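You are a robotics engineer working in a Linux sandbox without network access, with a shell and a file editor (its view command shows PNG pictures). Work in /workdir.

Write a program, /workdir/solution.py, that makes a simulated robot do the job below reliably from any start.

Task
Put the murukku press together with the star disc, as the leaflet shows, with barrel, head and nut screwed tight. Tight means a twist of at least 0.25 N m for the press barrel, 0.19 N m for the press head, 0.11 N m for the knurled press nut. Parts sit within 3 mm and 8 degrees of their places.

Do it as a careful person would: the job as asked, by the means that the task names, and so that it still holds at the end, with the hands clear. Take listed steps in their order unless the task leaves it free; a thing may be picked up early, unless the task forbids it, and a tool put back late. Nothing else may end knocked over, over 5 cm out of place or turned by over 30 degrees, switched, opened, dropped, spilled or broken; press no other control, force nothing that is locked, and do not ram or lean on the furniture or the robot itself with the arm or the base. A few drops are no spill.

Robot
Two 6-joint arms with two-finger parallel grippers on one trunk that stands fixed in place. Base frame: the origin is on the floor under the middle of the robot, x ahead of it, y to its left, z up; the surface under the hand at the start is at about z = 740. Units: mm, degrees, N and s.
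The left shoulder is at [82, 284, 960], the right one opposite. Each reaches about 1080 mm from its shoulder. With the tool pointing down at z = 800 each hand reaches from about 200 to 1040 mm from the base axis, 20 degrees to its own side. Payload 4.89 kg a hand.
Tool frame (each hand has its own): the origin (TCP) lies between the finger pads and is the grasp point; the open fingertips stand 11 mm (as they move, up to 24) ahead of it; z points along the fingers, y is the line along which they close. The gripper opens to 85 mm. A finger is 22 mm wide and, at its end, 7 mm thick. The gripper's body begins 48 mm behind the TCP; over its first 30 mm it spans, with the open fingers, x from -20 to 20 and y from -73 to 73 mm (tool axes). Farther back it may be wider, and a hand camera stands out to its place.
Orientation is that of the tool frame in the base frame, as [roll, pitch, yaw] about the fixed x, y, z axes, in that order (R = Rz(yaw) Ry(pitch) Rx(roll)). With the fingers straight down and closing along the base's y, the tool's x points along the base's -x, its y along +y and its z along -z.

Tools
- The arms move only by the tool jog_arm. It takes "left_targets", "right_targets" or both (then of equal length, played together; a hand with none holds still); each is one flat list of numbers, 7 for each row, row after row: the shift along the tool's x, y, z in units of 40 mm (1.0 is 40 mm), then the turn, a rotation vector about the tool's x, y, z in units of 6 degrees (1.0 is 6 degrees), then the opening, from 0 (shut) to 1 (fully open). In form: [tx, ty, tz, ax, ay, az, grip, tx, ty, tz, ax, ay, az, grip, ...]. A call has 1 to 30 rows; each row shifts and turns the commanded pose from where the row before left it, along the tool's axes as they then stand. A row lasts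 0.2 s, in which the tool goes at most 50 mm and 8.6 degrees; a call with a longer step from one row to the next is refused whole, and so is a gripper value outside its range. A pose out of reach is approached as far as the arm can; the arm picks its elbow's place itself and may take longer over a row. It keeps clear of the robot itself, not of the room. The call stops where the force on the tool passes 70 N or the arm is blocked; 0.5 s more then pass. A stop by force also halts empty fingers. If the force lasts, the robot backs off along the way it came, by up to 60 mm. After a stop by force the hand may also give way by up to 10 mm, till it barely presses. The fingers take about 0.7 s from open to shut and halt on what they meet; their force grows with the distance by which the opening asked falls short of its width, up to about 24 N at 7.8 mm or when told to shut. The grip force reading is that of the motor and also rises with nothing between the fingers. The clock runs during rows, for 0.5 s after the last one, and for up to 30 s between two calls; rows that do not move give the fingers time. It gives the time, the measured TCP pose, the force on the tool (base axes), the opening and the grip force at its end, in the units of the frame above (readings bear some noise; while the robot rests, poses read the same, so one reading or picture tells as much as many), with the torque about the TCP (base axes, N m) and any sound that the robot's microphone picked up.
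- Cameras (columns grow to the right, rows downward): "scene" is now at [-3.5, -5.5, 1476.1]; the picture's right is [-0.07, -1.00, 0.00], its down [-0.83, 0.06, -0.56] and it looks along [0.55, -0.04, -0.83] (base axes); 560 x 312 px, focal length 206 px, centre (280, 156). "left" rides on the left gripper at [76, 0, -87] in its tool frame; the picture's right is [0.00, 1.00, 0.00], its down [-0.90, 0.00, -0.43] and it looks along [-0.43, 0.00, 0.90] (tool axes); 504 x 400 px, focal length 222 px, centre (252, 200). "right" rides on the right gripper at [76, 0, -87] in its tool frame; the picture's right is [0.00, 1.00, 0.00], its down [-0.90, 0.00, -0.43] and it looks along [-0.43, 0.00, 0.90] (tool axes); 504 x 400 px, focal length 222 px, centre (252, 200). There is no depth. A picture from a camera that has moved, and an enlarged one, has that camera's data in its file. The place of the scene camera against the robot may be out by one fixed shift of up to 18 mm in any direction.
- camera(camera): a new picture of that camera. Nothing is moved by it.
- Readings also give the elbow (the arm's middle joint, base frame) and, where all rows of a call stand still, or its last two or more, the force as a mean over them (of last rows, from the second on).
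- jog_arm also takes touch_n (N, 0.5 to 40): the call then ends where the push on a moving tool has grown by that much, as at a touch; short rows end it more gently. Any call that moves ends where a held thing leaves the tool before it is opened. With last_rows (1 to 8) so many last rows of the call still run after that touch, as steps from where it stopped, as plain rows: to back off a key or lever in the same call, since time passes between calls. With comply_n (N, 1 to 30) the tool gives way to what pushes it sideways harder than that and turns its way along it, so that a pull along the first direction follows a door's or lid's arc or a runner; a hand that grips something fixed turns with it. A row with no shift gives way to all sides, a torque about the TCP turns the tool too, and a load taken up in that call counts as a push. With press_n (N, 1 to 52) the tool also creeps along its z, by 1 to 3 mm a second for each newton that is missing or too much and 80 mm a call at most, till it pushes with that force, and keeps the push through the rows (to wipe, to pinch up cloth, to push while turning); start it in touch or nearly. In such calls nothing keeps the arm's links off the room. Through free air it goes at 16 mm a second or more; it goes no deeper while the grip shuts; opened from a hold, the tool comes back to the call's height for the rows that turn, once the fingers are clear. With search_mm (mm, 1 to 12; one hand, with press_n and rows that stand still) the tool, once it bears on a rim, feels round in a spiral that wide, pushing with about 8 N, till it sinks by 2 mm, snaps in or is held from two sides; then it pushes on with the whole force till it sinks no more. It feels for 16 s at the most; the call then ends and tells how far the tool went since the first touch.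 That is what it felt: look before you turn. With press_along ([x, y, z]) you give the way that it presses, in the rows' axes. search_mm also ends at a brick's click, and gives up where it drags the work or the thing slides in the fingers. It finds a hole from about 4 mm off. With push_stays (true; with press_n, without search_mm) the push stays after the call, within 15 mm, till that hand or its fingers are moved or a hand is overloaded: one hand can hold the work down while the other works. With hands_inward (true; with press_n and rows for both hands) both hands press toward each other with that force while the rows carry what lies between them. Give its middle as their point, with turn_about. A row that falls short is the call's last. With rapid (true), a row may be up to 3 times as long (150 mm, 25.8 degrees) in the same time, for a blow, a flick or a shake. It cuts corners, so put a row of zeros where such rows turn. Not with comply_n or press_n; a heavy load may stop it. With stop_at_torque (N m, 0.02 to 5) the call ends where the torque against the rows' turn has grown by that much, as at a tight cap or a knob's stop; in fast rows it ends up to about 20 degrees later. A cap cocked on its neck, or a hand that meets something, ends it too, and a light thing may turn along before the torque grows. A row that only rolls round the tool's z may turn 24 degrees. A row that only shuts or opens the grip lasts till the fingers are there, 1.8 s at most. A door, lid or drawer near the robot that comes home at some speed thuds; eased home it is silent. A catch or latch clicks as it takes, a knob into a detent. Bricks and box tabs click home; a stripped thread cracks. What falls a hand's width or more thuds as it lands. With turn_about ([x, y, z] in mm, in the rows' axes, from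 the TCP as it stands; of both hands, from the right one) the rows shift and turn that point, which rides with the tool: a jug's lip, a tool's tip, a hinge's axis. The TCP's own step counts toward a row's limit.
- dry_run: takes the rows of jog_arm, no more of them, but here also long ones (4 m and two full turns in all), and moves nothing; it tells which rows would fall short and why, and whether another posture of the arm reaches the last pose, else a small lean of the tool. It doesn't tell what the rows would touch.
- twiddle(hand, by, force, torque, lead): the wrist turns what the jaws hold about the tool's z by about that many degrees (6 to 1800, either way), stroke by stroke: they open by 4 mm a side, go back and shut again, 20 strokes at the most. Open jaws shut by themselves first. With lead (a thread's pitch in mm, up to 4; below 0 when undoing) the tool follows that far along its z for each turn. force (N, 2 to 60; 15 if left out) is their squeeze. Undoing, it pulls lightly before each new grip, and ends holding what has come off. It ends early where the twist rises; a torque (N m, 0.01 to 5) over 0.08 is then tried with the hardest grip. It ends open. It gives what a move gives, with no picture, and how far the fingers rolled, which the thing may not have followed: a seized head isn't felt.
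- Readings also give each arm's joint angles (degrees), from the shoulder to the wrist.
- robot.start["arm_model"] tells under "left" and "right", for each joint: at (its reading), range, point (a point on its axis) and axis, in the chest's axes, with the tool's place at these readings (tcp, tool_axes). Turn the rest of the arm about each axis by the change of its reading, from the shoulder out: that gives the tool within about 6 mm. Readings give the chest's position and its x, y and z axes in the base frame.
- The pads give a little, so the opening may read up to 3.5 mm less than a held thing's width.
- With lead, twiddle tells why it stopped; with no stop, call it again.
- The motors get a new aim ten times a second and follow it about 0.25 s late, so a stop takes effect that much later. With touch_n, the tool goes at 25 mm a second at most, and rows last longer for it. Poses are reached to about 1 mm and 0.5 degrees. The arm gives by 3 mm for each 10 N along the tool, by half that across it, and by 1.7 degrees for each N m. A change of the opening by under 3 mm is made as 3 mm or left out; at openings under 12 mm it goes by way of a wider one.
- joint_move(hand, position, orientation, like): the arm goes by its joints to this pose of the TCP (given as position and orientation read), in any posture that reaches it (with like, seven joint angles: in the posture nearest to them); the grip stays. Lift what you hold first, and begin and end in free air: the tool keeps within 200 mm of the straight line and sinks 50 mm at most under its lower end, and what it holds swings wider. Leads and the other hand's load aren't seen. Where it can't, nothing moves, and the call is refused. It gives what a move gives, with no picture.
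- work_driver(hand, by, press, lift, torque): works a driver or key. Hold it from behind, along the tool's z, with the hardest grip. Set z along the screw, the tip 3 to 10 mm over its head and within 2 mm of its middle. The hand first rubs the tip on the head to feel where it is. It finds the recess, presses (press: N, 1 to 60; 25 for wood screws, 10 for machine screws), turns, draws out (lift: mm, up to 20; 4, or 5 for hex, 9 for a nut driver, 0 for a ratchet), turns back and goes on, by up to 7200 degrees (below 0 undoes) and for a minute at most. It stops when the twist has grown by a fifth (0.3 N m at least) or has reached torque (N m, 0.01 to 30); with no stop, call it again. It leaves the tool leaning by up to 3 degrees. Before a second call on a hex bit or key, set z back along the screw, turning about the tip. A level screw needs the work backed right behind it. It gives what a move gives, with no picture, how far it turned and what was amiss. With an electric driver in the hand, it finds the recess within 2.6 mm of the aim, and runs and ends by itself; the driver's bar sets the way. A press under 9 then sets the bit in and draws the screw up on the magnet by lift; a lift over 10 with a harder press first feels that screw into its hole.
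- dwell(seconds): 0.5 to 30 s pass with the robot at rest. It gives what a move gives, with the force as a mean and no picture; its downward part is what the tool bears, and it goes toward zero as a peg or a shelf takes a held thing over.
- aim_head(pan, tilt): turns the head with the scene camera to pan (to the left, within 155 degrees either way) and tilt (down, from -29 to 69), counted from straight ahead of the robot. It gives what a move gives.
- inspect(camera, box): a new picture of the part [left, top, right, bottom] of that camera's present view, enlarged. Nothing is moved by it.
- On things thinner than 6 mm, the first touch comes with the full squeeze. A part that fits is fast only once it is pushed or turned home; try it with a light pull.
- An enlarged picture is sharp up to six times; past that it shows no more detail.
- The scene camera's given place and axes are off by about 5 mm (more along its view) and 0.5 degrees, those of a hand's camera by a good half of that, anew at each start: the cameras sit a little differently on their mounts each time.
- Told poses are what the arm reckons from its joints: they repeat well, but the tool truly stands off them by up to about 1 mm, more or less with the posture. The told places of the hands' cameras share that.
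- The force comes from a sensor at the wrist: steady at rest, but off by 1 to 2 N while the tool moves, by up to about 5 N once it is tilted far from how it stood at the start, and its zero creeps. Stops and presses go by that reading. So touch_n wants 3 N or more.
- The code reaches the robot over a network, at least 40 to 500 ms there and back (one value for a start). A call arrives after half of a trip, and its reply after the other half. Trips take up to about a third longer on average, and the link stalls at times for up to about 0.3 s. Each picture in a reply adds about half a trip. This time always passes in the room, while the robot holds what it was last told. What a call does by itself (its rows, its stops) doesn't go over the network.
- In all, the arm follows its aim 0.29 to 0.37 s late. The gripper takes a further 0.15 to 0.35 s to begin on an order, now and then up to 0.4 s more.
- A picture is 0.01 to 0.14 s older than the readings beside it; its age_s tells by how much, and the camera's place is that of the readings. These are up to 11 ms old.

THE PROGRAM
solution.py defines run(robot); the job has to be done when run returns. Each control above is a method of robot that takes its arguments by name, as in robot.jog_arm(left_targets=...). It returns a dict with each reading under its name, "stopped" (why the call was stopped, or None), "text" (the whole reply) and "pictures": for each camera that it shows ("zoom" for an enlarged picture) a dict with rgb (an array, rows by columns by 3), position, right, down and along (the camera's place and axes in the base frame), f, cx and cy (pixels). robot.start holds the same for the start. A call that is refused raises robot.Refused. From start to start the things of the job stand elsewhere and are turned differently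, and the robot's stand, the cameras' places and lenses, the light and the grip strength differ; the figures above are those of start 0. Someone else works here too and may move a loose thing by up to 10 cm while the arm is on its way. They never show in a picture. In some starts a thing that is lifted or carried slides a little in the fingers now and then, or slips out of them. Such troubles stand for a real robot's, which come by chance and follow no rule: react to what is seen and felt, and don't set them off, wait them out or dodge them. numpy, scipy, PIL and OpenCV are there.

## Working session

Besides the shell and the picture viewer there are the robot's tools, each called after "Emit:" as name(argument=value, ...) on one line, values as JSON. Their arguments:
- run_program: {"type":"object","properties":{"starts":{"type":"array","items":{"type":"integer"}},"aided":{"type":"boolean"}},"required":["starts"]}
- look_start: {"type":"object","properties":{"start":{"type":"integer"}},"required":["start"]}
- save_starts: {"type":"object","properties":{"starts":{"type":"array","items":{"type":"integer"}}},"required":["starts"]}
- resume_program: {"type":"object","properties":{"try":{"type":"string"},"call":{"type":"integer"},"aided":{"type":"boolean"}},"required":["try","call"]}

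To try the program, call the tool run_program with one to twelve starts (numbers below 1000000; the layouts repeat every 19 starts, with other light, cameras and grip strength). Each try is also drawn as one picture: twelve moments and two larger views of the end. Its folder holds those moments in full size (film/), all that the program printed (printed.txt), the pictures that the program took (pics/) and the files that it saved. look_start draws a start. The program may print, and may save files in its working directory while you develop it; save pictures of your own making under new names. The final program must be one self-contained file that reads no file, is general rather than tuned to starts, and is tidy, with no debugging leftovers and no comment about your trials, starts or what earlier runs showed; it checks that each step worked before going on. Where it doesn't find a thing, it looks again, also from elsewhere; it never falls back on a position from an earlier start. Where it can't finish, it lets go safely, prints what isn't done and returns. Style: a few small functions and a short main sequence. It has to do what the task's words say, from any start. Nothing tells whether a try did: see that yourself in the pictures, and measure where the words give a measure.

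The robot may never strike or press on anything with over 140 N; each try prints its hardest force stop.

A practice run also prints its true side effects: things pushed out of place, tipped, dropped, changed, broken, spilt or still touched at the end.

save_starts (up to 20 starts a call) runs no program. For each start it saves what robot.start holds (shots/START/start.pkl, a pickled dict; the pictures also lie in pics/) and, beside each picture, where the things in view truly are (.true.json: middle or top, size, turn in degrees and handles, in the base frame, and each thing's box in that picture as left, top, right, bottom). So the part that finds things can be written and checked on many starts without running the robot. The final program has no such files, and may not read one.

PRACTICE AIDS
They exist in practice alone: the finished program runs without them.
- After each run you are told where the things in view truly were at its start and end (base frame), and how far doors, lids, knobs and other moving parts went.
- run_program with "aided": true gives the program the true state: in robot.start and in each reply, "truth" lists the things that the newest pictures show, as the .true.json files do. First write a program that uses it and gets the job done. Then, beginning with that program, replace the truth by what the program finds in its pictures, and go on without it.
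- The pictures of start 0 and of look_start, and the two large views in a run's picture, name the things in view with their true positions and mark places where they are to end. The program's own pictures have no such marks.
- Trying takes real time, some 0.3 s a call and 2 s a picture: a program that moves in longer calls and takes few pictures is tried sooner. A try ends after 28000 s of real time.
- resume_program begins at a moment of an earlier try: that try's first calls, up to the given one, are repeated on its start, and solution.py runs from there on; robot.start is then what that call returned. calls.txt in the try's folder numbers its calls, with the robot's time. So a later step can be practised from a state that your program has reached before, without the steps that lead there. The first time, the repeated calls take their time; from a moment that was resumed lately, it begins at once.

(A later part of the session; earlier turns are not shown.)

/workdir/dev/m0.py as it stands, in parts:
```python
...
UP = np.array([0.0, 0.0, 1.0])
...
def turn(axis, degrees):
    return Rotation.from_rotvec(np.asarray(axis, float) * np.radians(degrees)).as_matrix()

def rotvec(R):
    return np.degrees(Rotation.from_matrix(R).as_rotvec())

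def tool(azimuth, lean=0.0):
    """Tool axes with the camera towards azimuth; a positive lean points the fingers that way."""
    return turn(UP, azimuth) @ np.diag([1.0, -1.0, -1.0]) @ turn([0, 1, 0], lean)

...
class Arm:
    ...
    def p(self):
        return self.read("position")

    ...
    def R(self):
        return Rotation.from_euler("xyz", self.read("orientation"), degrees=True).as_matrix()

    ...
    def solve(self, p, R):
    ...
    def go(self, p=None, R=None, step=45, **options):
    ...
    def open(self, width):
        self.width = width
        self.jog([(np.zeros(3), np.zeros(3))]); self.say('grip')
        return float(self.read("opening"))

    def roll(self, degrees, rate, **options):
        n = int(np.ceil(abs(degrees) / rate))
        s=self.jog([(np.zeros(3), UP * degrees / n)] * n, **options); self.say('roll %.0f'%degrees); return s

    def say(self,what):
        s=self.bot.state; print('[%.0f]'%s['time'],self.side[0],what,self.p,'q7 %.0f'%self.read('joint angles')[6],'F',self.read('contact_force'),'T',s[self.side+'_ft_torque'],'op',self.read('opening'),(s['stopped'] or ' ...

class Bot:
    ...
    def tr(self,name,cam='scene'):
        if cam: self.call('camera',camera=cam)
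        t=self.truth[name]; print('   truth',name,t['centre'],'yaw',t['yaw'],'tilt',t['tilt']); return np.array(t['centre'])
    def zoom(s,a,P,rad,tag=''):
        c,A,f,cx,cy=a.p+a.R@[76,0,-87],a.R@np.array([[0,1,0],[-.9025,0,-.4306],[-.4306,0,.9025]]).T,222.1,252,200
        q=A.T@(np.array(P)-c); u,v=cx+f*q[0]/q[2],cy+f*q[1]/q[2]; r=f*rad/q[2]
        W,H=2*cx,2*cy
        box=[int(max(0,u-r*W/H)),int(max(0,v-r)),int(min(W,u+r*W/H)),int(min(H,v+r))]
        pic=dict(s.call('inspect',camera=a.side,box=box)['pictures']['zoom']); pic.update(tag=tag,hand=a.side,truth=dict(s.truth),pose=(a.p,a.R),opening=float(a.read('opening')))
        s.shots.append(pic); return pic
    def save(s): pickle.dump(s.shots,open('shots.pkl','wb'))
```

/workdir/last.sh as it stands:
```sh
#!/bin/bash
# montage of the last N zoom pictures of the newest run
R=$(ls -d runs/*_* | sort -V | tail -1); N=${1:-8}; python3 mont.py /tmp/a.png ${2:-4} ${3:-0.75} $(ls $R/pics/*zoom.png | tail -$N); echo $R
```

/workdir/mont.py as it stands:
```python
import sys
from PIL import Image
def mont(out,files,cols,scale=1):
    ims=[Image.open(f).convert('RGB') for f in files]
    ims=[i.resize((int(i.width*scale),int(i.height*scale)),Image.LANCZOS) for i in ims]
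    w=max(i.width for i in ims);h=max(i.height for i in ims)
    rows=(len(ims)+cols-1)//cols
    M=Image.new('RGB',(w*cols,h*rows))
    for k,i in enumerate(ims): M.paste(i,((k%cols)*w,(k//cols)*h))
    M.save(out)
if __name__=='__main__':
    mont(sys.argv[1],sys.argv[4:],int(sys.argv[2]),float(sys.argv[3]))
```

View /tmp/a.png

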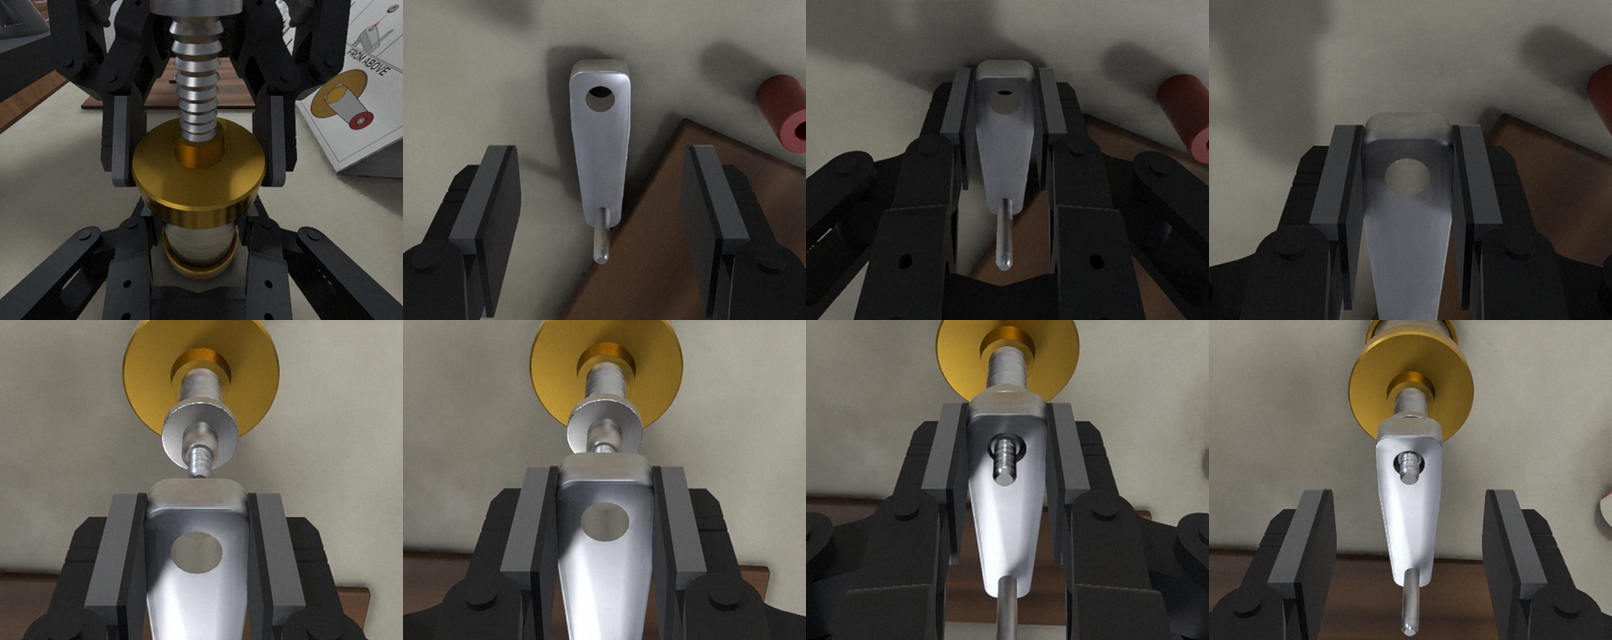

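Emit:
resume_program(try="021_start0", call=277, aided=true)

```text
start 0: the program crashed; ended at 512 s after 43 calls; force stops 0; side effects: press head is still touched; press nut is still touched; picture: runs/022_start0/film.png
truly, at the start (base frame, mm): press ring middle [532.0, -63.0, 749.0], turned -107.0 degrees; star disc middle [395.0, 285.0, 758.0], turned 90.0 degrees; press piston middle [522.0, 185.0, 763.0], turned -77.0 degrees; press crank middle [353.0, -382.0, 759.0], turned 23.0 degrees; press washer middle [485.0, 235.0, 757.0], turned 90.0 degrees; crank grip middle [309.0, -326.0, 754.0], turned -150.0 degrees; press barrel middle [604.0, 335.0, 772.0], turned -165.0 degrees; press head middle [485.0, 361.0, 765.0], turned -136.0 degrees; knurled press nut middle [595.0, -342.0, 757.0], turned 47.0 degrees; towel middle [748.0, -164.0, 763.0], its own corners [[807.0, -182.0, 741.0], [778.0, -259.0, 741.0], [778.0, -248.0, 750.0], [782.0, -48.0, 741.0]], 23% lying open; murukku press leaflet middle [789.0, 207.0, 873.0], turned -95.0 degrees; press disc board middle [480.0, 285.0, 748.0], turned -90.0 degrees; ribbon disc middle [395.0, 375.0, 758.0], turned 90.0 degrees; press crank board middle [484.0, -299.0, 744.0], turned -93.0 degrees; sieve disc middle [395.0, 195.0, 758.0], turned 90.0 degrees
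truly, at the end (base frame, mm): press ring middle [529.0, -64.0, 749.0], turned 8.0 degrees; press crank middle [529.0, -89.0, 907.0], turned -89.0 degrees; press washer middle [529.0, -63.0, 905.0], turned 88.0 degrees; crank grip middle [309.0, -326.0, 754.0], turned -150.0 degrees; press barrel middle [529.0, -64.0, 791.0], turned 161.0 degrees; press head middle [529.0, -64.0, 869.0], turned 23.0 degrees; knurled press nut middle [528.0, -200.0, 962.0], turned -113.0 degrees; towel middle [748.0, -164.0, 763.0], its own corners [[807.0, -182.0, 741.0], [778.0, -259.0, 741.0], [778.0, -248.0, 750.0], [782.0, -48.0, 741.0]], 23% lying open; press crank board middle [484.0, -299.0, 744.0], turned -93.0 degrees; sieve disc middle [395.0, 195.0, 758.0], turned 90.0 degrees; press disc board middle [480.0, 285.0, 748.0], turned -90.0 degrees; murukku press leaflet middle [789.0, 207.0, 873.0], turned -95.0 degrees
T [-0.04, 0.11, 0.02] op 30.1  
[483] l go err [ 0.  -0.1  0.1] 0.0 [529.1 -64.6 965.6] q7 34 F [ 1.1  0.7 -1.3] T [-0.11, 0.14, 0.0] op 30.1  
   truth press washer [529.0, -63.0, 905.0] yaw 89.0 tilt 7
   truth press crank [529.0, -89.0, 907.0] yaw -89.0 tilt 7
[485] l go err [ 0.3 -0.1 -0.6] 0.2 [529.3  85.9 959.4] q7 22 F [ 1.3 -0.1 -0.4] T [0.02, 0.18, 0.0] op 30.1  
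[487] l grip [529.2  85.5 959.3] q7 22 F [ 1.2  0.1 -0.4] T [-0.02, 0.17, 0.01] op 85.1  
[492] l go err [-0.7  0.2  0.3] 0.4 [528.3  10.4 887.4] q7 108 F [ 1.8  0.6 -0.9] T [-0.15, 0.15, -0.32] op 85.1  
[493] l go err [-0.4 -0.5 -0.1] 0.5 [528.6  -9.3 850.8] q7 113 F [ 2.4  0.9 -1.6] T [-0.27, 0.18, -0.39] op 85.1  
[494] l go err [-0.1 -0.2  0. ] 0.3 [528.9 -56.6 835.5] q7 127 F [ 2.   0.7 -1.5] T [-0.24, 0.15, -0.34] op 85.1  
[497] l grip [529.1 -56.4 835.5] q7 127 F [ 2.   0.9 -1.5] T [-0.25, 0.15, -0.33] op 56.9  
   truth knurled press nut [595.0, -342.0, 757.0] yaw 47.0 tilt 0
[499] r go err [-0.6  0.2 -0.5] 0.2 [ 594.4 -279.8  834.5] q7 1 F [-0.2 -0.9  0.5] T [0.12, -0.02, 0.03] op 40.3  
[500] r go err [ 0.1 -0.4  0.6] 0.2 [ 595.1 -342.4  827.6] q7 -6 F [ 0.  -0.1  0.6] T [0.04, 0.01, 0.01] op 40.3  
[501] r go err [-0.1 -0.2 -0.1] 0.2 [ 594.9 -342.2  791.9] q7 -6 F [ 0.5 -1.   0.4] T [0.18, 0.05, 0.02] op 40.3  
[503] r go err [-0.1  0.6  0. ] 0.1 [ 594.9 -341.4  775. ] q7 -6 F [ 0.2 -0.3  0.6] T [0.05, 0.01, 0.02] op 40.3  
[504] r grip [ 595.  -341.5  775. ] q7 -6 F [ 0.3 -0.3  0.8] T [0.04, 0.02, 0.03] op 21.6  
[506] r go err [-0.2 -0.6 -0.4] 0.1 [ 594.8 -342.6  826.6] q7 -6 F [-0.1 -0.4  0.1] T [0.08, 0.0, 0.01] op 21.6  
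[507] r go err [0.1 0.5 0.4] 0.1 [ 595.1 -279.5  835.4] q7 1 F [ 0.6 -0.4 -0.4] T [0.09, 0.07, 0.01] op 21.6  
[512] r go err [ 0.  -0.2  0.4] 0.2 [ 529.  -200.2  980.4] q7 170 F [ 0.2 -1.  -0.7] T [0.15, 0.01, -0.01] op 21.6  
Traceback (most recent call last):
  File "solution.py", line 135, in run
    R.go([S[0],-200,980],tool(20)); R.go(S+[0,0,980]); R.go(S+[0,0,960]); R.go(S+[0,0,948]); b.zoom(R,S+[0,0,915],30); b.zoom(L,S+[0,0,910],30); b.tr('knurled press nut','right')
                                    ~~~~^^^^^^^^^^^^^
  File "solution.py", line 80, in go
    raise Trouble("pose out of reach")
<run_path>.Trouble: pose out of reach
```

```bash
cd /workdir; cut -c1-170 runs/022_start0/printed.txt | head -19; tail -1 runs/022_start0/calls.txt; cat > dev/e13.py <<'EOF'
def run(robot):
    b=Bot(robot); L,R=b.left,b.right
    C=b.tr('press head'); S=C*[1,1,0]
    R.go(S+[0,0,980],tool(-20)); R.go(S+[0,0,960]); R.go(S+[0,0,948]); b.zoom(R,S+[0,0,915],30); b.zoom(L,S+[0,0,910],30); b.tr('knurled press nut','right')
    R.go(S+[0,0,920],step=2,touch_n=3); b.tr('knurled press nut','right');  b.zoom(L,S+[0,0,910],30)
    for i in range(8):
        s=R.roll(300,12,press_n=5,stop_at_torque=.13); L.say(''); b.tr('knurled press nut','right'); b.tr('press crank',None);  b.zoom(L,S+[0,0,910],30)
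        if s: break
        z=R.p[2]; R.open(32); R.go([S[0],S[1],z+4]); R.roll(-300,24); R.go([S[0],S[1],z+1.5]); R.open(0)
    for i in range(4):
        R.roll(12,3); L.say(''); b.tr('knurled press nut','right'); b.tr('press crank',None)
    R.open(36); R.go(R.p+[0,0,40]); b.zoom(L,S+[0,0,910],30);  b.zoom(R,S+[0,0,910],50)
    b.save()
EOF
cat dev/m0.py dev/e13.py > solution.py
```

```text
[462] l go err [-0.8  0.3 -0.2] 0.1 [484.2 235.3 899.8] q7 7 F [ 0.7  0.8 -1.7] T [-0.11, 0.07, 0.01] op 84.8  
   truth press washer [485.0, 235.0, 757.0] yaw 90.0 tilt 0
[464] l grip [484.4 234.9 900. ] q7 7 F [ 0.2  0.3 -1.5] T [-0.05, 0.02, 0.01] op 34.4  
[465] l go err [ 0.  -0.2  0.2] 0.1 [485.  234.8 827.2] q7 7 F [ 1.1 -1.  -1.2] T [0.14, 0.15, 0.0] op 34.4  
[466] l go err [ 0.3 -0.2 -0.7] 0.1 [485.3 234.8 791.3] q7 7 F [ 0.5 -0.3 -0.6] T [0.03, 0.07, 0.0] op 34.4  
[468] l go err [0.5 1.2 0.4] 0.1 [485.5 236.2 778.4] q7 7 F [ 0.9 -0.1 -0.8] T [0.01, 0.13, 0.01] op 34.4  
[469] l grip [485.5 234.9 778.3] q7 7 F [ 0.8  0.3 -1.1] T [-0.04, 0.12, 0.01] op 18.0  
[471] l go err [0.1 0.8 0.1] 0.1 [485.1 235.8 977.1] q7 7 F [ 0.2  0.2 -0.7] T [-0.04, 0.01, 0.0] op 18.0  
   truth press washer [485.0, 236.0, 956.0] yaw 90.0 tilt 0
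   truth press head [529.0, -64.0, 869.0] yaw 23.0 tilt 0
[475] l go err [0.  0.8 0.4] 0.1 [529.  -63.2 980.4] q7 34 F [ 0.3  0.7 -0.5] T [-0.11, 0.05, 0.0] op 18.0  
[476] l go err [0.  0.5 0.6] 0.0 [529.  -63.5 960.6] q7 34 F [ 1.5 -0.1 -0.8] T [0.01, 0.22, 0.01] op 18.0  
[478] l go err [-0.3 -0.7 -0.1] 0.0 [528.7 -64.7 946.9] q7 34 F [ 1.  1. -1.] T [-0.15, 0.14, 0.01] op 18.0  
   truth press washer [528.0, -65.0, 926.0] yaw 90.0 tilt 0
[480] l go err [ 0.2 -0.4 20.4] 0.0 [529.2 -64.4 935.4] q7 34 F [ 0.8  0.3 -1.5] T [0.01, 0.08, 0.02] op 18.0 stopped in row 8 (left hand): the force on the tool changed 
   truth press washer [529.0, -65.0, 914.0] yaw 90.0 tilt 0
   truth press crank [529.0, -89.0, 907.0] yaw -89.0 tilt 7
[482] l grip [529.1 -64.5 935.5] q7 34 F [ 0.8  0.2 -1.5] T [-0.04, 0.11, 0.02] op 30.1  
[483] l go err [ 0.  -0.1  0.1] 0.0 [529.1 -64.6 965.6] q7 34 F [ 1.1  0.7 -1.3] T [-0.11, 0.14, 0.0] op 30.1  
320 511.9 s jog_arm
```

Emit:
resume_program(try="022_start0", call=320, aided=true)

```text
start 0: the program ran to its end; ended at 598 s after 58 calls; force stops 0; side effects: press head is still touched; picture: runs/023_start0/film.png
truly, at the start (base frame, mm): press ring middle [532.0, -63.0, 749.0], turned -107.0 degrees; star disc middle [395.0, 285.0, 758.0], turned 90.0 degrees; press piston middle [522.0, 185.0, 763.0], turned -77.0 degrees; press crank middle [353.0, -382.0, 759.0], turned 23.0 degrees; press washer middle [485.0, 235.0, 757.0], turned 90.0 degrees; crank grip middle [309.0, -326.0, 754.0], turned -150.0 degrees; press barrel middle [604.0, 335.0, 772.0], turned -165.0 degrees; press head middle [485.0, 361.0, 765.0], turned -136.0 degrees; knurled press nut middle [595.0, -342.0, 757.0], turned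 47.0 degrees; towel middle [748.0, -164.0, 763.0], its own corners [[807.0, -182.0, 741.0], [778.0, -259.0, 741.0], [778.0, -248.0, 750.0], [782.0, -48.0, 741.0]], 23% lying open; murukku press leaflet middle [789.0, 207.0, 873.0], turned -95.0 degrees; press disc board middle [480.0, 285.0, 748.0], turned -90.0 degrees; ribbon disc middle [395.0, 375.0, 758.0], turned 90.0 degrees; press crank board middle [484.0, -299.0, 744.0], turned -93.0 degrees; sieve disc middle [395.0, 195.0, 758.0], turned 90.0 degrees
truly, at the end (base frame, mm): press ring middle [529.0, -64.0, 749.0], turned 8.0 degrees; press crank middle [526.0, -89.0, 907.0], turned -96.0 degrees; press washer middle [529.0, -65.0, 905.0], turned 64.0 degrees; crank grip middle [309.0, -326.0, 754.0], turned -150.0 degrees; press barrel middle [529.0, -64.0, 791.0], turned 162.0 degrees; press head middle [529.0, -64.0, 869.0], turned 23.0 degrees; knurled press nut middle [529.0, -64.0, 916.0], turned 26.0 degrees; towel middle [748.0, -164.0, 763.0], its own corners [[807.0, -182.0, 741.0], [778.0, -259.0, 741.0], [778.0, -248.0, 750.0], [782.0, -48.0, 741.0]], 23% lying open; press crank board middle [484.0, -299.0, 744.0], turned -93.0 degrees; sieve disc middle [395.0, 195.0, 758.0], turned 90.0 degrees; press disc board middle [480.0, 285.0, 748.0], turned -90.0 degrees; murukku press leaflet middle [789.0, 207.0, 873.0], turned -95.0 degrees
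op 56.9  
   truth knurled press nut [529.0, -64.0, 917.0] yaw 87.0 tilt 0
   truth press crank [528.0, -90.0, 907.0] yaw -92.0 tilt 8
[579] r grip [529.3 -63.5 939.4] q7 164 F [ 0.5 -0.6 -0.1] T [0.1, 0.07, 0.01] op 31.7  
[580] r go err [ 0.1 -0.5 -1.9] 0.0 [529.1 -64.5 941.5] q7 164 F [ 0.1 -0.7 -0.5] T [0.12, 0.02, 0.01] op 31.7  
[583] r roll -300 [528.8 -64.4 941.5] q7 -136 F [-0.3 -1.   0.2] T [0.16, -0.06, 0.0] op 31.7  
[584] r go err [-0.1 -0.4  0.6] 0.2 [528.9 -64.4 941.5] q7 -136 F [-0.1 -0.9 -0.1] T [0.14, -0.01, 0.01] op 31.7  
[586] r grip [529.4 -63.6 946. ] q7 -136 F [-1.4  1.2 10.6] T [0.12, 0.05, 0.0] op 15.1  
[588] r roll 300 [529.3 -64.4 949.1] q7 -86 F [ 0.8 -0.3 -0.3] T [0.06, 0.08, 0.04] op 0.0 stopped in row 6 (right hand): the held thing left the tool; the comma 
[588] l  [528.7 -56.6 835.5] q7 127 F [ 2.2 -0.3 -1. ] T [-0.18, 0.15, -0.3] op 56.9 stopped in row 6 (right hand): the held thing left the tool; the comma 
   truth knurled press nut [529.0, -64.0, 916.0] yaw 26.0 tilt 0
   truth press crank [526.0, -89.0, 907.0] yaw -95.0 tilt 8
[590] r roll 12 [529.  -64.5 949.2] q7 -74 F [ 0.5 -0.4  0.5] T [0.07, 0.07, 0.0] op 0.0  
[590] l  [528.7 -56.6 835.5] q7 127 F [ 1.1  0.3 -0.9] T [-0.13, 0.15, -0.3] op 56.9  
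   truth knurled press nut [529.0, -64.0, 916.0] yaw 26.0 tilt 0
   truth press crank [526.0, -89.0, 907.0] yaw -95.0 tilt 8
[591] r roll 12 [528.9 -64.5 949.2] q7 -62 F [ 0.8 -0.7 -0.4] T [0.11, 0.11, 0.0] op 0.0  
[591] l  [528.7 -56.6 835.5] q7 127 F [ 1.4  0.3 -1. ] T [-0.16, 0.16, -0.35] op 56.9  
   truth knurled press nut [529.0, -64.0, 916.0] yaw 26.0 tilt 0
   truth press crank [526.0, -89.0, 907.0] yaw -96.0 tilt 8
[593] r roll 12 [528.8 -64.5 949.1] q7 -50 F [ 0.5 -0.7  0.8] T [0.11, 0.06, 0.01] op 0.0  
[593] l  [528.7 -56.6 835.5] q7 127 F [ 1.2  0.4 -1. ] T [-0.16, 0.16, -0.32] op 56.9  
   truth knurled press nut [529.0, -64.0, 916.0] yaw 26.0 tilt 0
   truth press crank [526.0, -89.0, 907.0] yaw -96.0 tilt 8
[595] r roll 12 [528.7 -64.3 948.9] q7 -38 F [0.6 0.  0.6] T [0.01, 0.08, 0.03] op 0.0  
[595] l  [528.7 -56.6 835.5] q7 127 F [ 1.2  0.2 -1. ] T [-0.16, 0.16, -0.32] op 56.9  
   truth knurled press nut [529.0, -64.0, 916.0] yaw 26.0 tilt 0
   truth press crank [526.0, -89.0, 907.0] yaw -96.0 tilt 8
[597] r grip [529.2 -64.3 949.1] q7 -38 F [ 0.6 -0.1 -0.1] T [0.02, 0.07, 0.03] op 36.0  
[598] r go err [-0.6 -0.1  0. ] 0.0 [528.6 -64.4 989.1] q7 -38 F [-0.6 -0.4 -0.4] T [0.07, -0.08, 0.0] op 36.0
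```

```bash
cd /workdir; cut -c1-190 runs/023_start0/printed.txt | head -50; tail -1 runs/023_start0/calls.txt; ./last.sh 10 5 0.7
```

```text
   truth press head [529.0, -64.0, 869.0] yaw 23.0 tilt 0
[522] r go err [-0.2  0.8  1. ] 0.5 [528.8 -63.2 981. ] q7 -136 F [ 0.7 -0.8  0.2] T [0.12, 0.08, 0.01] op 21.6  
[522] r go err [ 0.1 -0.3 -0.7] 0.1 [529.1 -64.3 959.3] q7 -136 F [ 0.  -0.9  0.1] T [0.14, -0.02, 0.03] op 21.6  
[524] r go err [0.  0.  0.9] 0.1 [529.  -64.  948.9] q7 -136 F [ 0.  -0.4  1.4] T [0.08, -0.01, 0.02] op 21.6  
   truth knurled press nut [528.0, -65.0, 931.0] yaw -154.0 tilt 0
[526] r go err [ 0.4  0.4 17.9] 0.1 [529.4 -63.6 937.9] q7 -136 F [1.2 0.2 1.1] T [0.08, 0.03, 0.0] op 21.6 stopped in row 8 (right hand): the force on the tool changed by as muc 
   truth knurled press nut [529.0, -64.0, 920.0] yaw -154.0 tilt 0
[533] r roll 300 [529.5 -63.9 937. ] q7 164 F [1.2 1.4 2.7] T [0.21, 0.14, 0.03] op 21.6  
[533] l  [528.7 -56.8 835.7] q7 127 F [ 1.2 -0.1  1. ] T [-0.18, 0.15, -0.29] op 56.9  
   truth knurled press nut [529.0, -64.0, 919.0] yaw -94.0 tilt 0
   truth press crank [528.0, -90.0, 907.0] yaw -90.0 tilt 8
[535] r grip [529.4 -63.8 937. ] q7 164 F [ 1.  -0.8  0.5] T [0.12, 0.15, 0.02] op 32.0  
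[536] r go err [-0.7 -0.4 -1.6] 0.5 [528.3 -64.4 939.4] q7 164 F [ 0.6 -0.5  0.6] T [0.1, 0.08, 0.01] op 32.0  
[539] r roll -300 [528.2 -64.1 939.3] q7 -136 F [ 0.3 -0.3  0.1] T [0.06, 0.03, 0.02] op 32.0  
[540] r go err [ 0.5 -0.1  0.6] 0.2 [529.5 -64.1 939.1] q7 -136 F [ 0.5 -0.6  0.8] T [0.1, 0.07, 0.02] op 32.0  
[541] r grip [529.5 -63.9 938.4] q7 -136 F [ 1.2 -0.7  0.3] T [0.31, 0.07, 0.01] op 21.2  
[547] r roll 300 [529.5 -63.5 937.4] q7 164 F [-0.3  1.   5.3] T [0.2, -0.02, -0.01] op 21.2  
[547] l  [528.8 -56.6 835.6] q7 127 F [ 2.2  0.  -0.3] T [-0.23, 0.19, -0.36] op 56.9  
   truth knurled press nut [529.0, -64.0, 918.0] yaw -34.0 tilt 0
   truth press crank [528.0, -90.0, 907.0] yaw -90.0 tilt 8
[550] r grip [529.4 -63.5 937.4] q7 164 F [ 0.1 -0.7  0.2] T [0.1, 0.02, 0.02] op 32.4  
[550] r go err [ 0.3 -0.5 -1.7] 0.5 [529.3 -64.5 939.7] q7 164 F [ 0.6 -1.2  0.2] T [0.18, 0.07, 0.01] op 32.4  
[554] r roll -300 [529.2 -64.4 939.4] q7 -136 F [ 0.  -1.4  0. ] T [0.2, -0.01, 0.01] op 32.4  
[555] r go err [ 0.2 -0.4  0.5] 0.2 [529.2 -64.4 939.4] q7 -136 F [-0.1 -1.1  0.2] T [0.17, -0.01, 0.01] op 32.4  
[556] r grip [529.3 -64.1 939.6] q7 -136 F [1.  0.4 1.2] T [0.25, -0.1, 0.0] op 22.0  
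[562] r roll 300 [529.4 -63.6 938.4] q7 164 F [2.8 2.1 3.6] T [0.11, 0.09, 0.03] op 22.0  
[562] l  [528.7 -56.7 835.6] q7 127 F [ 0. -1.  1.] T [-0.07, 0.12, -0.31] op 56.9  
   truth knurled press nut [528.0, -65.0, 917.0] yaw 27.0 tilt 0
   truth press crank [527.0, -90.0, 907.0] yaw -91.0 tilt 8
[564] r grip [529.4 -63.6 938.4] q7 164 F [ 0.4 -1.   0.9] T [0.16, 0.07, 0.02] op 32.0  
[565] r go err [-0.7 -0.4 -1.6] 0.1 [528.3 -64.4 940.8] q7 164 F [ 0.  -0.8 -0.5] T [0.13, 0.0, 0.0] op 32.0  
[569] r roll -300 [528.1 -64.3 941.3] q7 -136 F [ 0.8 -1.3  0.7] T [0.19, 0.11, 0.0] op 32.0  
[570] r go err [ 0.  -0.4  0.4] 0.2 [529.  -64.4 940.3] q7 -136 F [ 0.7 -0.6 -0.2] T [0.09, 0.1, 0.01] op 32.0  
[571] r grip [529.1 -64.1 940.5] q7 -136 F [0.9 0.6 0.4] T [0.2, -0.03, 0.01] op 21.6  
[577] r roll 300 [529.4 -63.7 939.4] q7 164 F [0.1 1.7 4.4] T [0.12, 0.0, 0.02] op 21.6  
[577] l  [528.8 -56.8 835.6] q7 127 F [1.7 0.2 0.8] T [0.0, 0.18, -0.26] op 56.9  
   truth knurled press nut [529.0, -64.0, 917.0] yaw 87.0 tilt 0
   truth press crank [528.0, -90.0, 907.0] yaw -92.0 tilt 8
[579] r grip [529.3 -63.5 939.4] q7 164 F [ 0.5 -0.6 -0.1] T [0.1, 0.07, 0.01] op 31.7  
[580] r go err [ 0.1 -0.5 -1.9] 0.0 [529.1 -64.5 941.5] q7 164 F [ 0.1 -0.7 -0.5] T [0.12, 0.02, 0.01] op 31.7  
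[583] r roll -300 [528.8 -64.4 941.5] q7 -136 F [-0.3 -1.   0.2] T [0.16, -0.06, 0.0] op 31.7  
[584] r go err [-0.1 -0.4  0.6] 0.2 [528.9 -64.4 941.5] q7 -136 F [-0.1 -0.9 -0.1] T [0.14, -0.01, 0.01] op 31.7  
[586] r grip [529.4 -63.6 946. ] q7 -136 F [-1.4  1.2 10.6] T [0.12, 0.05, 0.0] op 15.1  
[588] r roll 300 [529.3 -64.4 949.1] q7 -86 F [ 0.8 -0.3 -0.3] T [0.06, 0.08, 0.04] op 0.0 stopped in row 6 (right hand): the held thing left the tool; the comma 
[588] l  [528.7 -56.6 835.5] q7 127 F [ 2.2 -0.3 -1. ] T [-0.18, 0.15, -0.3] op 56.9 stopped in row 6 (right hand): the held thing left the tool; the comma 
   truth knurled press nut [529.0, -64.0, 916.0] yaw 26.0 tilt 0
   truth press crank [526.0, -89.0, 907.0] yaw -95.0 tilt 8
[590] r roll 12 [529.  -64.5 949.2] q7 -74 F [ 0.5 -0.4  0.5] T [0.07, 0.07, 0.0] op 0.0  
[590] l  [528.7 -56.6 835.5] q7 127 F [ 1.1  0.3 -0.9] T [-0.13, 0.15, -0.3] op 56.9  
   truth knurled press nut [529.0, -64.0, 916.0] yaw 26.0 tilt 0
378 598.1 s inspect
runs/023_start0
```

View /tmp/a.png

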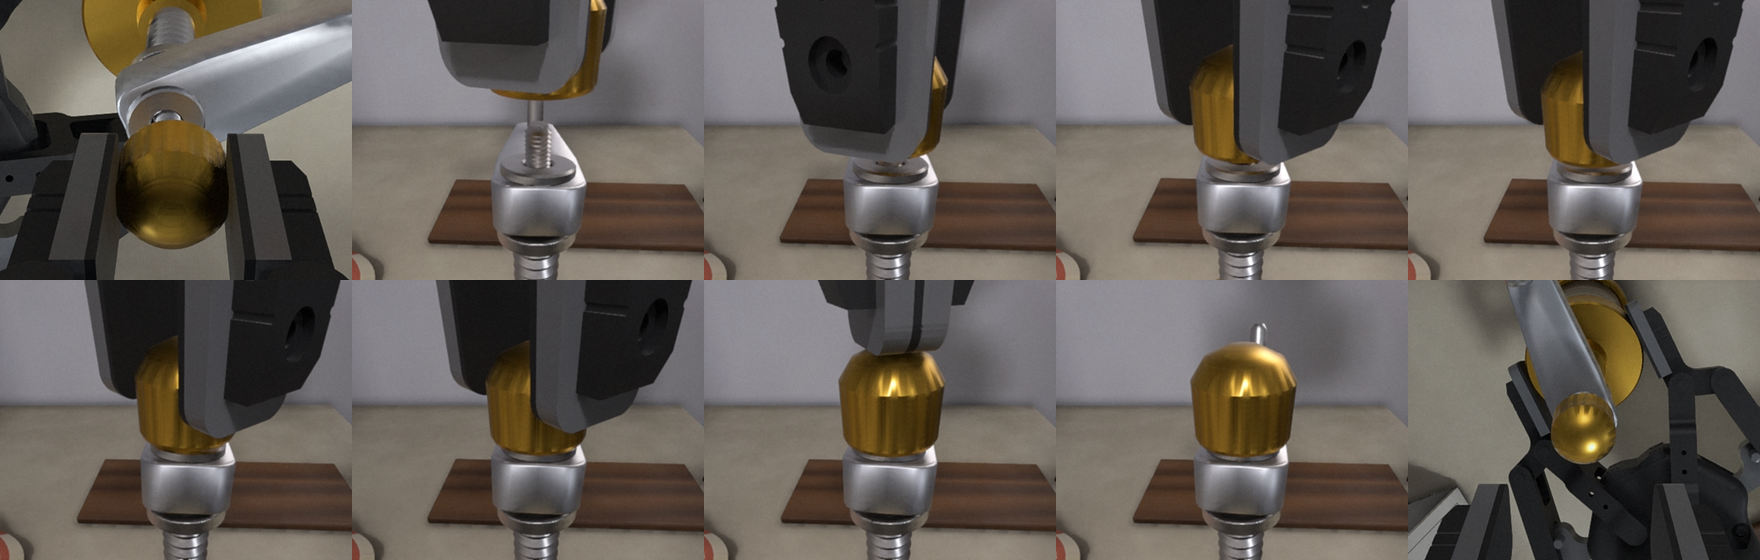

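```bash
cd /workdir; cat > dev/e14.py <<'EOF'
def run(robot):
    b=Bot(robot); L,R=b.left,b.right
    C=b.tr('press head'); S=C*[1,1,0]
    R.go(S+[0,0,960],tool(-20)); R.go(S+[0,0,945]); 
    for i in range(5):
        R.go(S+[0,0,933]); R.open(0)
        s=R.roll(300,12,press_n=4,stop_at_torque=.12); L.say(''); b.tr('knurled press nut','right'); b.tr('press crank',None);  b.zoom(L,S+[0,0,910],30)
        if s: break
        R.open(32); R.go(S+[0,0,940]); R.roll(-300,24)
    for i in range(4):
        R.roll(12,3); L.say(''); b.tr('knurled press nut','right'); b.tr('press crank',None)
    R.open(36); R.go(R.p+[0,0,40]); b.zoom(L,S+[0,0,910],30);  b.zoom(R,S+[0,0,910],50)
    R.go([500,-200,980],tool(180)); R.go([450,-280,835]); G=b.tr('crank grip'); R.go(G+[0,0,70]); b.zoom(R,G,30); R.go(G+[0,0,40]); R.go(G+[0,0,20],step=5); R.open(0); b.zoom(R,G,30)
    R.go(G+[0,0,70]); R.go([450,-280,835]); R.go([500,-200,990]); K=b.tr('press crank'); ex=turn(UP,b.truth['press crank']['yaw'])[:,0]; P=S+53*ex
    R.go(P+[0,0,1000]); R.go(P+[0,0,985]); R.go(P+[0,0,970]); b.zoom(R,P+[0,0,925],30); b.tr('crank grip','right')
    R.go(P+[0,0,925],step=3,touch_n=4); b.zoom(R,P+[0,0,915],30); b.tr('crank grip','right'); b.tr('press crank',None)
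    b.save()
EOF
cat dev/m0.py dev/e14.py > solution.py
```

```text
(no output)
```

Emit:
resume_program(try="023_start0", call=378, aided=true)

```text
start 0: the program ran to its end; ended at 682 s after 65 calls; force stops 0; side effects: press head is still touched; press crank is still touched; picture: runs/024_start0/film.png
truly, at the start (base frame, mm): press ring middle [532.0, -63.0, 749.0], turned -107.0 degrees; star disc middle [395.0, 285.0, 758.0], turned 90.0 degrees; press piston middle [522.0, 185.0, 763.0], turned -77.0 degrees; press crank middle [353.0, -382.0, 759.0], turned 23.0 degrees; press washer middle [485.0, 235.0, 757.0], turned 90.0 degrees; crank grip middle [309.0, -326.0, 754.0], turned -150.0 degrees; press barrel middle [604.0, 335.0, 772.0], turned -165.0 degrees; press head middle [485.0, 361.0, 765.0], turned -136.0 degrees; knurled press nut middle [595.0, -342.0, 757.0], turned 47.0 degrees; towel middle [748.0, -164.0, 763.0], its own corners [[807.0, -182.0, 741.0], [778.0, -259.0, 741.0], [778.0, -248.0, 750.0], [782.0, -48.0, 741.0]], 23% lying open; murukku press leaflet middle [789.0, 207.0, 873.0], turned -95.0 degrees; press disc board middle [480.0, 285.0, 748.0], turned -90.0 degrees; ribbon disc middle [395.0, 375.0, 758.0], turned 90.0 degrees; press crank board middle [484.0, -299.0, 744.0], turned -93.0 degrees; sieve disc middle [395.0, 195.0, 758.0], turned 90.0 degrees
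truly, at the end (base frame, mm): press ring middle [529.0, -64.0, 749.0], turned 8.0 degrees; press crank middle [522.0, -87.0, 909.0], turned -106.0 degrees; press washer middle [529.0, -64.0, 903.0], turned -103.0 degrees; crank grip middle [309.0, -326.0, 754.0], turned -150.0 degrees; press barrel middle [529.0, -64.0, 791.0], turned 162.0 degrees; press head middle [529.0, -64.0, 869.0], turned 23.0 degrees; knurled press nut middle [529.0, -64.0, 913.0], turned 79.0 degrees; towel middle [748.0, -164.0, 763.0], its own corners [[807.0, -182.0, 741.0], [778.0, -259.0, 741.0], [778.0, -248.0, 750.0], [782.0, -48.0, 741.0]], 23% lying open; press crank board middle [484.0, -299.0, 744.0], turned -93.0 degrees; sieve disc middle [395.0, 195.0, 758.0], turned 90.0 degrees; press disc board middle [480.0, 285.0, 748.0], turned -90.0 degrees; murukku press leaflet middle [789.0, 207.0, 873.0], turned -95.0 degrees
0.8] T [-0.05, 0.26, -0.59] op 56.9  
   truth knurled press nut [528.0, -64.0, 914.0] yaw 82.0 tilt 0
   truth press crank [522.0, -87.0, 909.0] yaw -106.0 tilt 0
[659] r roll 12 [529.4 -63.9 932.9] q7 28 F [ 1.  -1.4  0. ] T [0.21, 0.12, 0.21] op 21.6  
[659] l  [528.6 -56.7 835.3] q7 126 F [ 3.1  0.5 -0.6] T [-0.21, 0.2, -0.56] op 56.9  
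   truth knurled press nut [529.0, -64.0, 914.0] yaw 78.0 tilt 0
   truth press crank [522.0, -87.0, 909.0] yaw -106.0 tilt 0
[660] r grip [529.4 -63.9 932.9] q7 28 F [ 1.  -1.2 -0.2] T [0.19, 0.12, 0.02] op 36.0  
[661] r go err [-0.7  0.2  0.7] 0.1 [528.7 -63.7 973.6] q7 28 F [ 0.2 -0.3 -0.1] T [0.07, 0.03, 0.01] op 36.0  
[663] r go err [ 0.2 -0.5 -0.2] 0.3 [ 500.2 -200.5  979.8] q7 11 F [ 0.2 -0.4  0.7] T [0.06, 0.05, 0.01] op 36.0  
[665] r go err [ 0.6 -0.3 -0.1] 0.1 [ 450.6 -280.3  834.9] q7 1 F [ 0.9 -0.3  0.7] T [0.07, 0.14, 0.02] op 36.0  
   truth crank grip [309.0, -326.0, 754.0] yaw -150.0 tilt 0
[667] r go err [-0.4 -0.2  0.9] 0.1 [ 308.6 -326.2  824.9] q7 -10 F [ 0.3 -0.9  0.3] T [0.16, 0.04, 0.03] op 36.0  
[668] r go err [0.2 0.1 3.2] 0.2 [ 309.2 -325.9  797.2] q7 -9 F [ 0.9 -0.8  0.3] T [0.13, 0.12, 0.03] op 36.0  
[669] r go err [ 0.1  0.1 23.3] 0.0 [ 309.1 -325.9  797.3] q7 -9 F [ 0.8 -0.6  0.4] T [0.1, 0.1, 0.03] op 36.0  
[670] r grip [ 309.1 -326.   796.3] q7 -9 F [0.8 0.2 0.3] T [-0.01, 0.11, 0.02] op 0.0  
[672] r go err [-0.8  0.   0.9] 0.1 [ 308.2 -326.   824.9] q7 -9 F [ 0.4 -0.9 -0.1] T [0.14, 0.05, 0.01] op 0.0  
[673] r go err [ 0.7  0.9 -0.4] 0.2 [ 450.7 -279.1  834.6] q7 1 F [ 0.6 -0.3  0.5] T [0.07, 0.07, 0.01] op 0.0  
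[675] r go err [-1.4 -0.5 -0.1] 0.1 [ 498.6 -200.5  989.9] q7 11 F [-0.3 -0.4  0.3] T [0.09, -0.05, 0.03] op 0.0  
   truth press crank [522.0, -87.0, 909.0] yaw -106.0 tilt 0
[676] r go err [0.1 0.1 0. ] 0.1 [ 514.5 -114.8 1000. ] q7 20 F [ 1.  -1.8  0.5] T [0.28, 0.15, 0.01] op 0.0  
[677] r go err [ 0.1 -0.9  0.3] 0.2 [ 514.5 -115.8  985.3] q7 20 F [ 0.4 -0.8 -0.1] T [0.14, 0.05, 0.03] op 0.0  
[678] r go err [ 0.1  0.5 -0.1] 0.0 [ 514.5 -114.4  969.9] q7 20 F [ 0.3 -1.4  0.7] T [0.23, 0.04, 0.04] op 0.0  
   truth crank grip [309.0, -326.0, 754.0] yaw -150.0 tilt 0
[681] r go err [ 0.3  0.8 26.8] 0.1 [ 514.7 -114.1  951.8] q7 20 F [ 0.  -1.2  1.2] T [0.23, -0.02, 0.02] op 0.0 stopped in row 8 (right hand): the force on the tool changed by as muc 
   truth crank grip [309.0, -326.0, 754.0] yaw -150.0 tilt 0
   truth press crank [522.0, -87.0, 909.0] yaw -106.0 tilt 0
```

```bash
cd /workdir; cut -c1-190 runs/024_start0/printed.txt | head -45; tail -1 runs/024_start0/calls.txt; ./last.sh 8 4 0.7
```

```text
   truth press head [529.0, -64.0, 869.0] yaw 23.0 tilt 0
[602] r go err [ 0.2 -0.1  0.5] 0.5 [529.2 -64.1 960.5] q7 -136 F [ 0.8 -0.9  0.2] T [0.13, 0.1, 0.03] op 36.0  
[602] r go err [0.2 0.  0.1] 0.1 [529.2 -64.  945.1] q7 -136 F [ 0.3 -0.2  0.5] T [0.05, 0.04, 0.02] op 36.0  
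[604] r go err [ 0.3  0.  -0.5] 0.0 [529.3 -64.  932.5] q7 -136 F [ 0.5 -0.8  0.4] T [0.14, 0.06, 0.04] op 36.0  
[605] r grip [529.4 -63.8 932.7] q7 -136 F [2.  0.3 0.3] T [0.21, 0.2, 0.04] op 21.6  
[611] r roll 300 [529.3 -63.7 931.8] q7 164 F [-0.7  0.1  3.2] T [0.14, -0.06, 0.03] op 21.6  
[611] l  [528.7 -56.5 835.4] q7 127 F [ 1.1  0.1 -0.5] T [-0.02, 0.21, -0.34] op 56.9  
   truth knurled press nut [529.0, -64.0, 915.0] yaw 85.0 tilt 0
   truth press crank [522.0, -88.0, 907.0] yaw -106.0 tilt 6
[613] r grip [529.  -64.4 930.8] q7 164 F [ 0.7 -1.2  0.7] T [0.18, 0.09, 0.01] op 32.0  
[614] r go err [0.3 0.3 0.4] 0.0 [529.3 -63.7 940.4] q7 164 F [ 0.9 -0.5  0. ] T [0.09, 0.13, 0.01] op 32.0  
[617] r roll -300 [529.2 -63.8 939.9] q7 -136 F [ 0.4 -0.5  0.4] T [0.09, 0.04, 0.02] op 32.0  
[618] r go err [ 0.1  0.4 -0.5] 0.2 [529.1 -63.6 932.5] q7 -136 F [ 0.1 -0.4  0.9] T [0.07, 0.0, 0.02] op 31.7  
[619] r grip [529.1 -63.4 932.7] q7 -136 F [0.1 0.6 1. ] T [0.06, 0.03, 0.03] op 21.2  
[625] r roll 300 [529.3 -63.8 931.7] q7 164 F [1.6 1.7 3.2] T [0.11, 0.13, 0.02] op 21.2  
[625] l  [528.7 -56.5 835.4] q7 127 F [ 0.7 -0.8 -0.7] T [-0.14, 0.06, -0.22] op 56.9  
   truth knurled press nut [529.0, -64.0, 915.0] yaw 146.0 tilt 0
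   truth press crank [522.0, -88.0, 908.0] yaw -106.0 tilt 3
[627] r grip [529.4 -63.5 931.6] q7 164 F [ 0.8 -0.7 -0.1] T [0.1, 0.1, 0.02] op 32.4  
[628] r go err [-1.1 -0.5 -1.1] 0.6 [527.9 -64.5 938.9] q7 164 F [ 0.6 -1.1  0.6] T [0.18, 0.08, 0.0] op 32.4  
[632] r roll -300 [527.8 -64.5 938.6] q7 -136 F [ 0.9 -0.5  0. ] T [0.09, 0.13, 0.01] op 32.4  
[632] r go err [ 0.8  0.7 -0.3] 0.2 [529.8 -63.3 932.7] q7 -136 F [ 0.3 -1.1  1.2] T [0.18, 0.03, 0.04] op 32.4  
[634] r grip [529.8 -63.4 932.8] q7 -136 F [-0.1 -2.1  1.6] T [0.21, -0.01, 0.02] op 22.0  
[640] r roll 300 [529.3 -63.5 931.8] q7 164 F [-0.1  1.2  3.2] T [0.23, 0.03, 0.03] op 22.0  
[640] l  [528.8 -56.6 835.4] q7 127 F [ 1.9 -0.5 -0.6] T [0.02, 0.19, -0.4] op 56.9  
   truth knurled press nut [529.0, -64.0, 914.0] yaw -153.0 tilt 0
   truth press crank [522.0, -87.0, 909.0] yaw -106.0 tilt 1
[642] r grip [529.5 -63.9 930.1] q7 164 F [-0.1 -0.7  1. ] T [0.13, -0.02, 0.02] op 32.0  
[643] r go err [0.7 0.1 0.5] 0.1 [529.7 -63.9 940.5] q7 164 F [-0.2 -0.9 -0.2] T [0.14, -0.04, 0.01] op 32.0  
[646] r roll -300 [529.5 -63.8 940.3] q7 -136 F [ 0.7 -1.   0. ] T [0.17, 0.11, 0.0] op 32.0  
[647] r go err [-0.9  0.3  0.4] 0.1 [528.1 -63.7 933.4] q7 -136 F [ 0.8 -0.8  0.4] T [0.12, 0.11, 0.02] op 32.0  
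[648] r grip [528.4 -63.7 933.8] q7 -136 F [0.3 1.5 3.5] T [0.03, 0.09, 0.03] op 21.6  
[651] r roll 300 [529.1 -63.9 933. ] q7 -20 F [0.7 0.  0.8] T [0.09, 0.13, -0.04] op 21.6 stopped in row 12 (right hand): the torque grew by the amount asked; t 
[651] l  [528.8 -56.4 835.3] q7 127 F [ 2.3  1.8 -1.2] T [-0.23, 0.22, -0.29] op 56.9 stopped in row 12 (right hand): the torque grew by the amount asked; t 
   truth knurled press nut [529.0, -64.0, 914.0] yaw 87.0 tilt 0
   truth press crank [522.0, -87.0, 909.0] yaw -106.0 tilt 0
[653] r roll 12 [529.1 -63.8 933. ] q7 -8 F [ 0.1 -0.7  0.5] T [0.05, 0.01, 0.16] op 22.0  
[653] l  [528.7 -56.6 835.4] q7 126 F [ 3.7  2.8 -0.8] T [-0.11, 0.27, -0.55] op 56.9  
   truth knurled press nut [529.0, -64.0, 914.0] yaw 83.0 tilt 0
   truth press crank [522.0, -87.0, 909.0] yaw -106.0 tilt 0
[655] r roll 12 [529.2 -63.8 932.9] q7 4 F [ 0.1 -0.7  0.4] T [0.05, -0.01, 0.06] op 21.6  
[655] l  [528.7 -56.5 835.4] q7 127 F [ 3.1  2.8 -0.7] T [-0.07, 0.28, -0.45] op 56.9  
   truth knurled press nut [529.0, -64.0, 914.0] yaw 83.0 tilt 0
   truth press crank [522.0, -87.0, 909.0] yaw -106.0 tilt 0
[657] r roll 12 [529.3 -63.8 933. ] q7 16 F [ 0.7 -1.3  1.3] T [0.1, 0.06, 0.19] op 21.2  
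443 681.5 s camera
runs/024_start0
```

View /tmp/a.png

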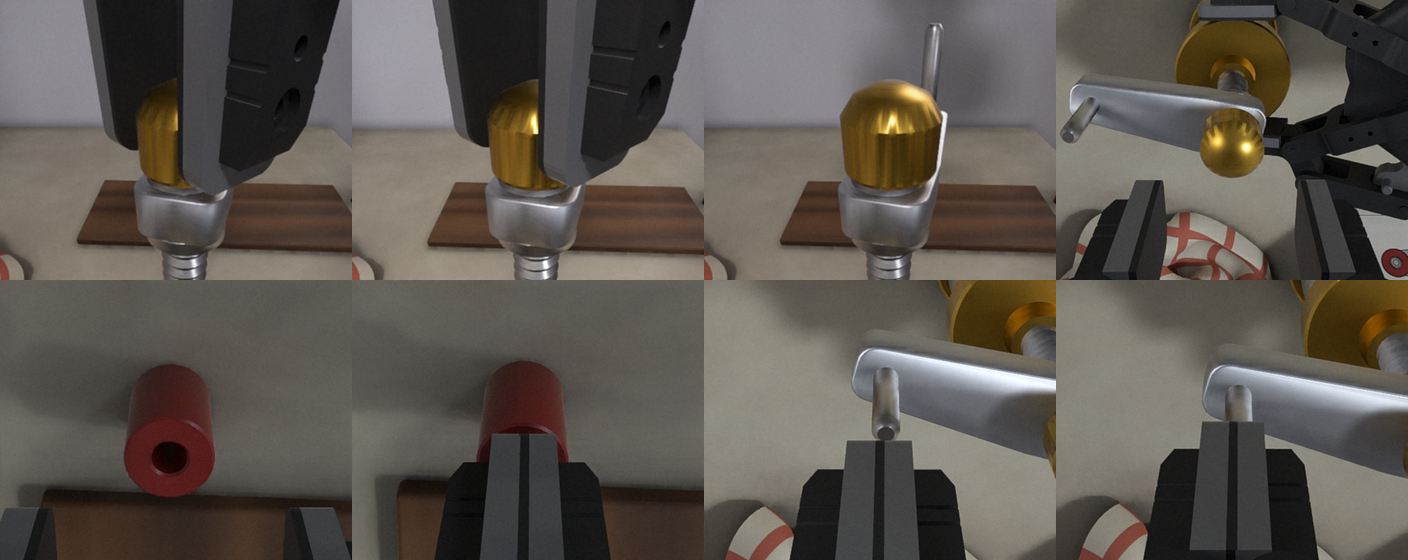

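```bash
cd /workdir
cat > dev/e15.py <<'EOF'
def dry(a,p,R):
    p0,R0=a.p,a.R
    q=a.solve(p,R)
    if q is None: return None,None
    r=a.bot.robot.dry_run(**{a.side+'_targets':[*(R0.T@(p-p0)/40),*(rotvec(R0.T@R)/6),1]})
    return q,r
def run(robot):
    b=Bot(robot); L,R=b.left,b.right
    q,r=dry(R,np.array([309,-326,774.]),tool(180)); print(q,r)
    q,r=dry(R,np.array([509,-326,774.]),tool(180)); print(q,r)
    out=[]
    rng=np.random.default_rng(0)
    for i in range(400):
        a=(L,R)[i%2]; s=1 if a is L else -1
        p=np.array([rng.uniform(230,480),s*rng.uniform(-50,480),rng.uniform(760,860)]); az=rng.uniform(90,270); le=rng.choice([0,0,rng.uniform(-60,60)])
        q,r=dry(a,p,tool(az,le))
        if q is not None: out.append((a.side,p,az,le,q,r['text']))
    pickle.dump(out,open('dry.pkl','wb'))
EOF
cat dev/m0.py dev/e15.py > solution.py
```

```text
(no output)
```

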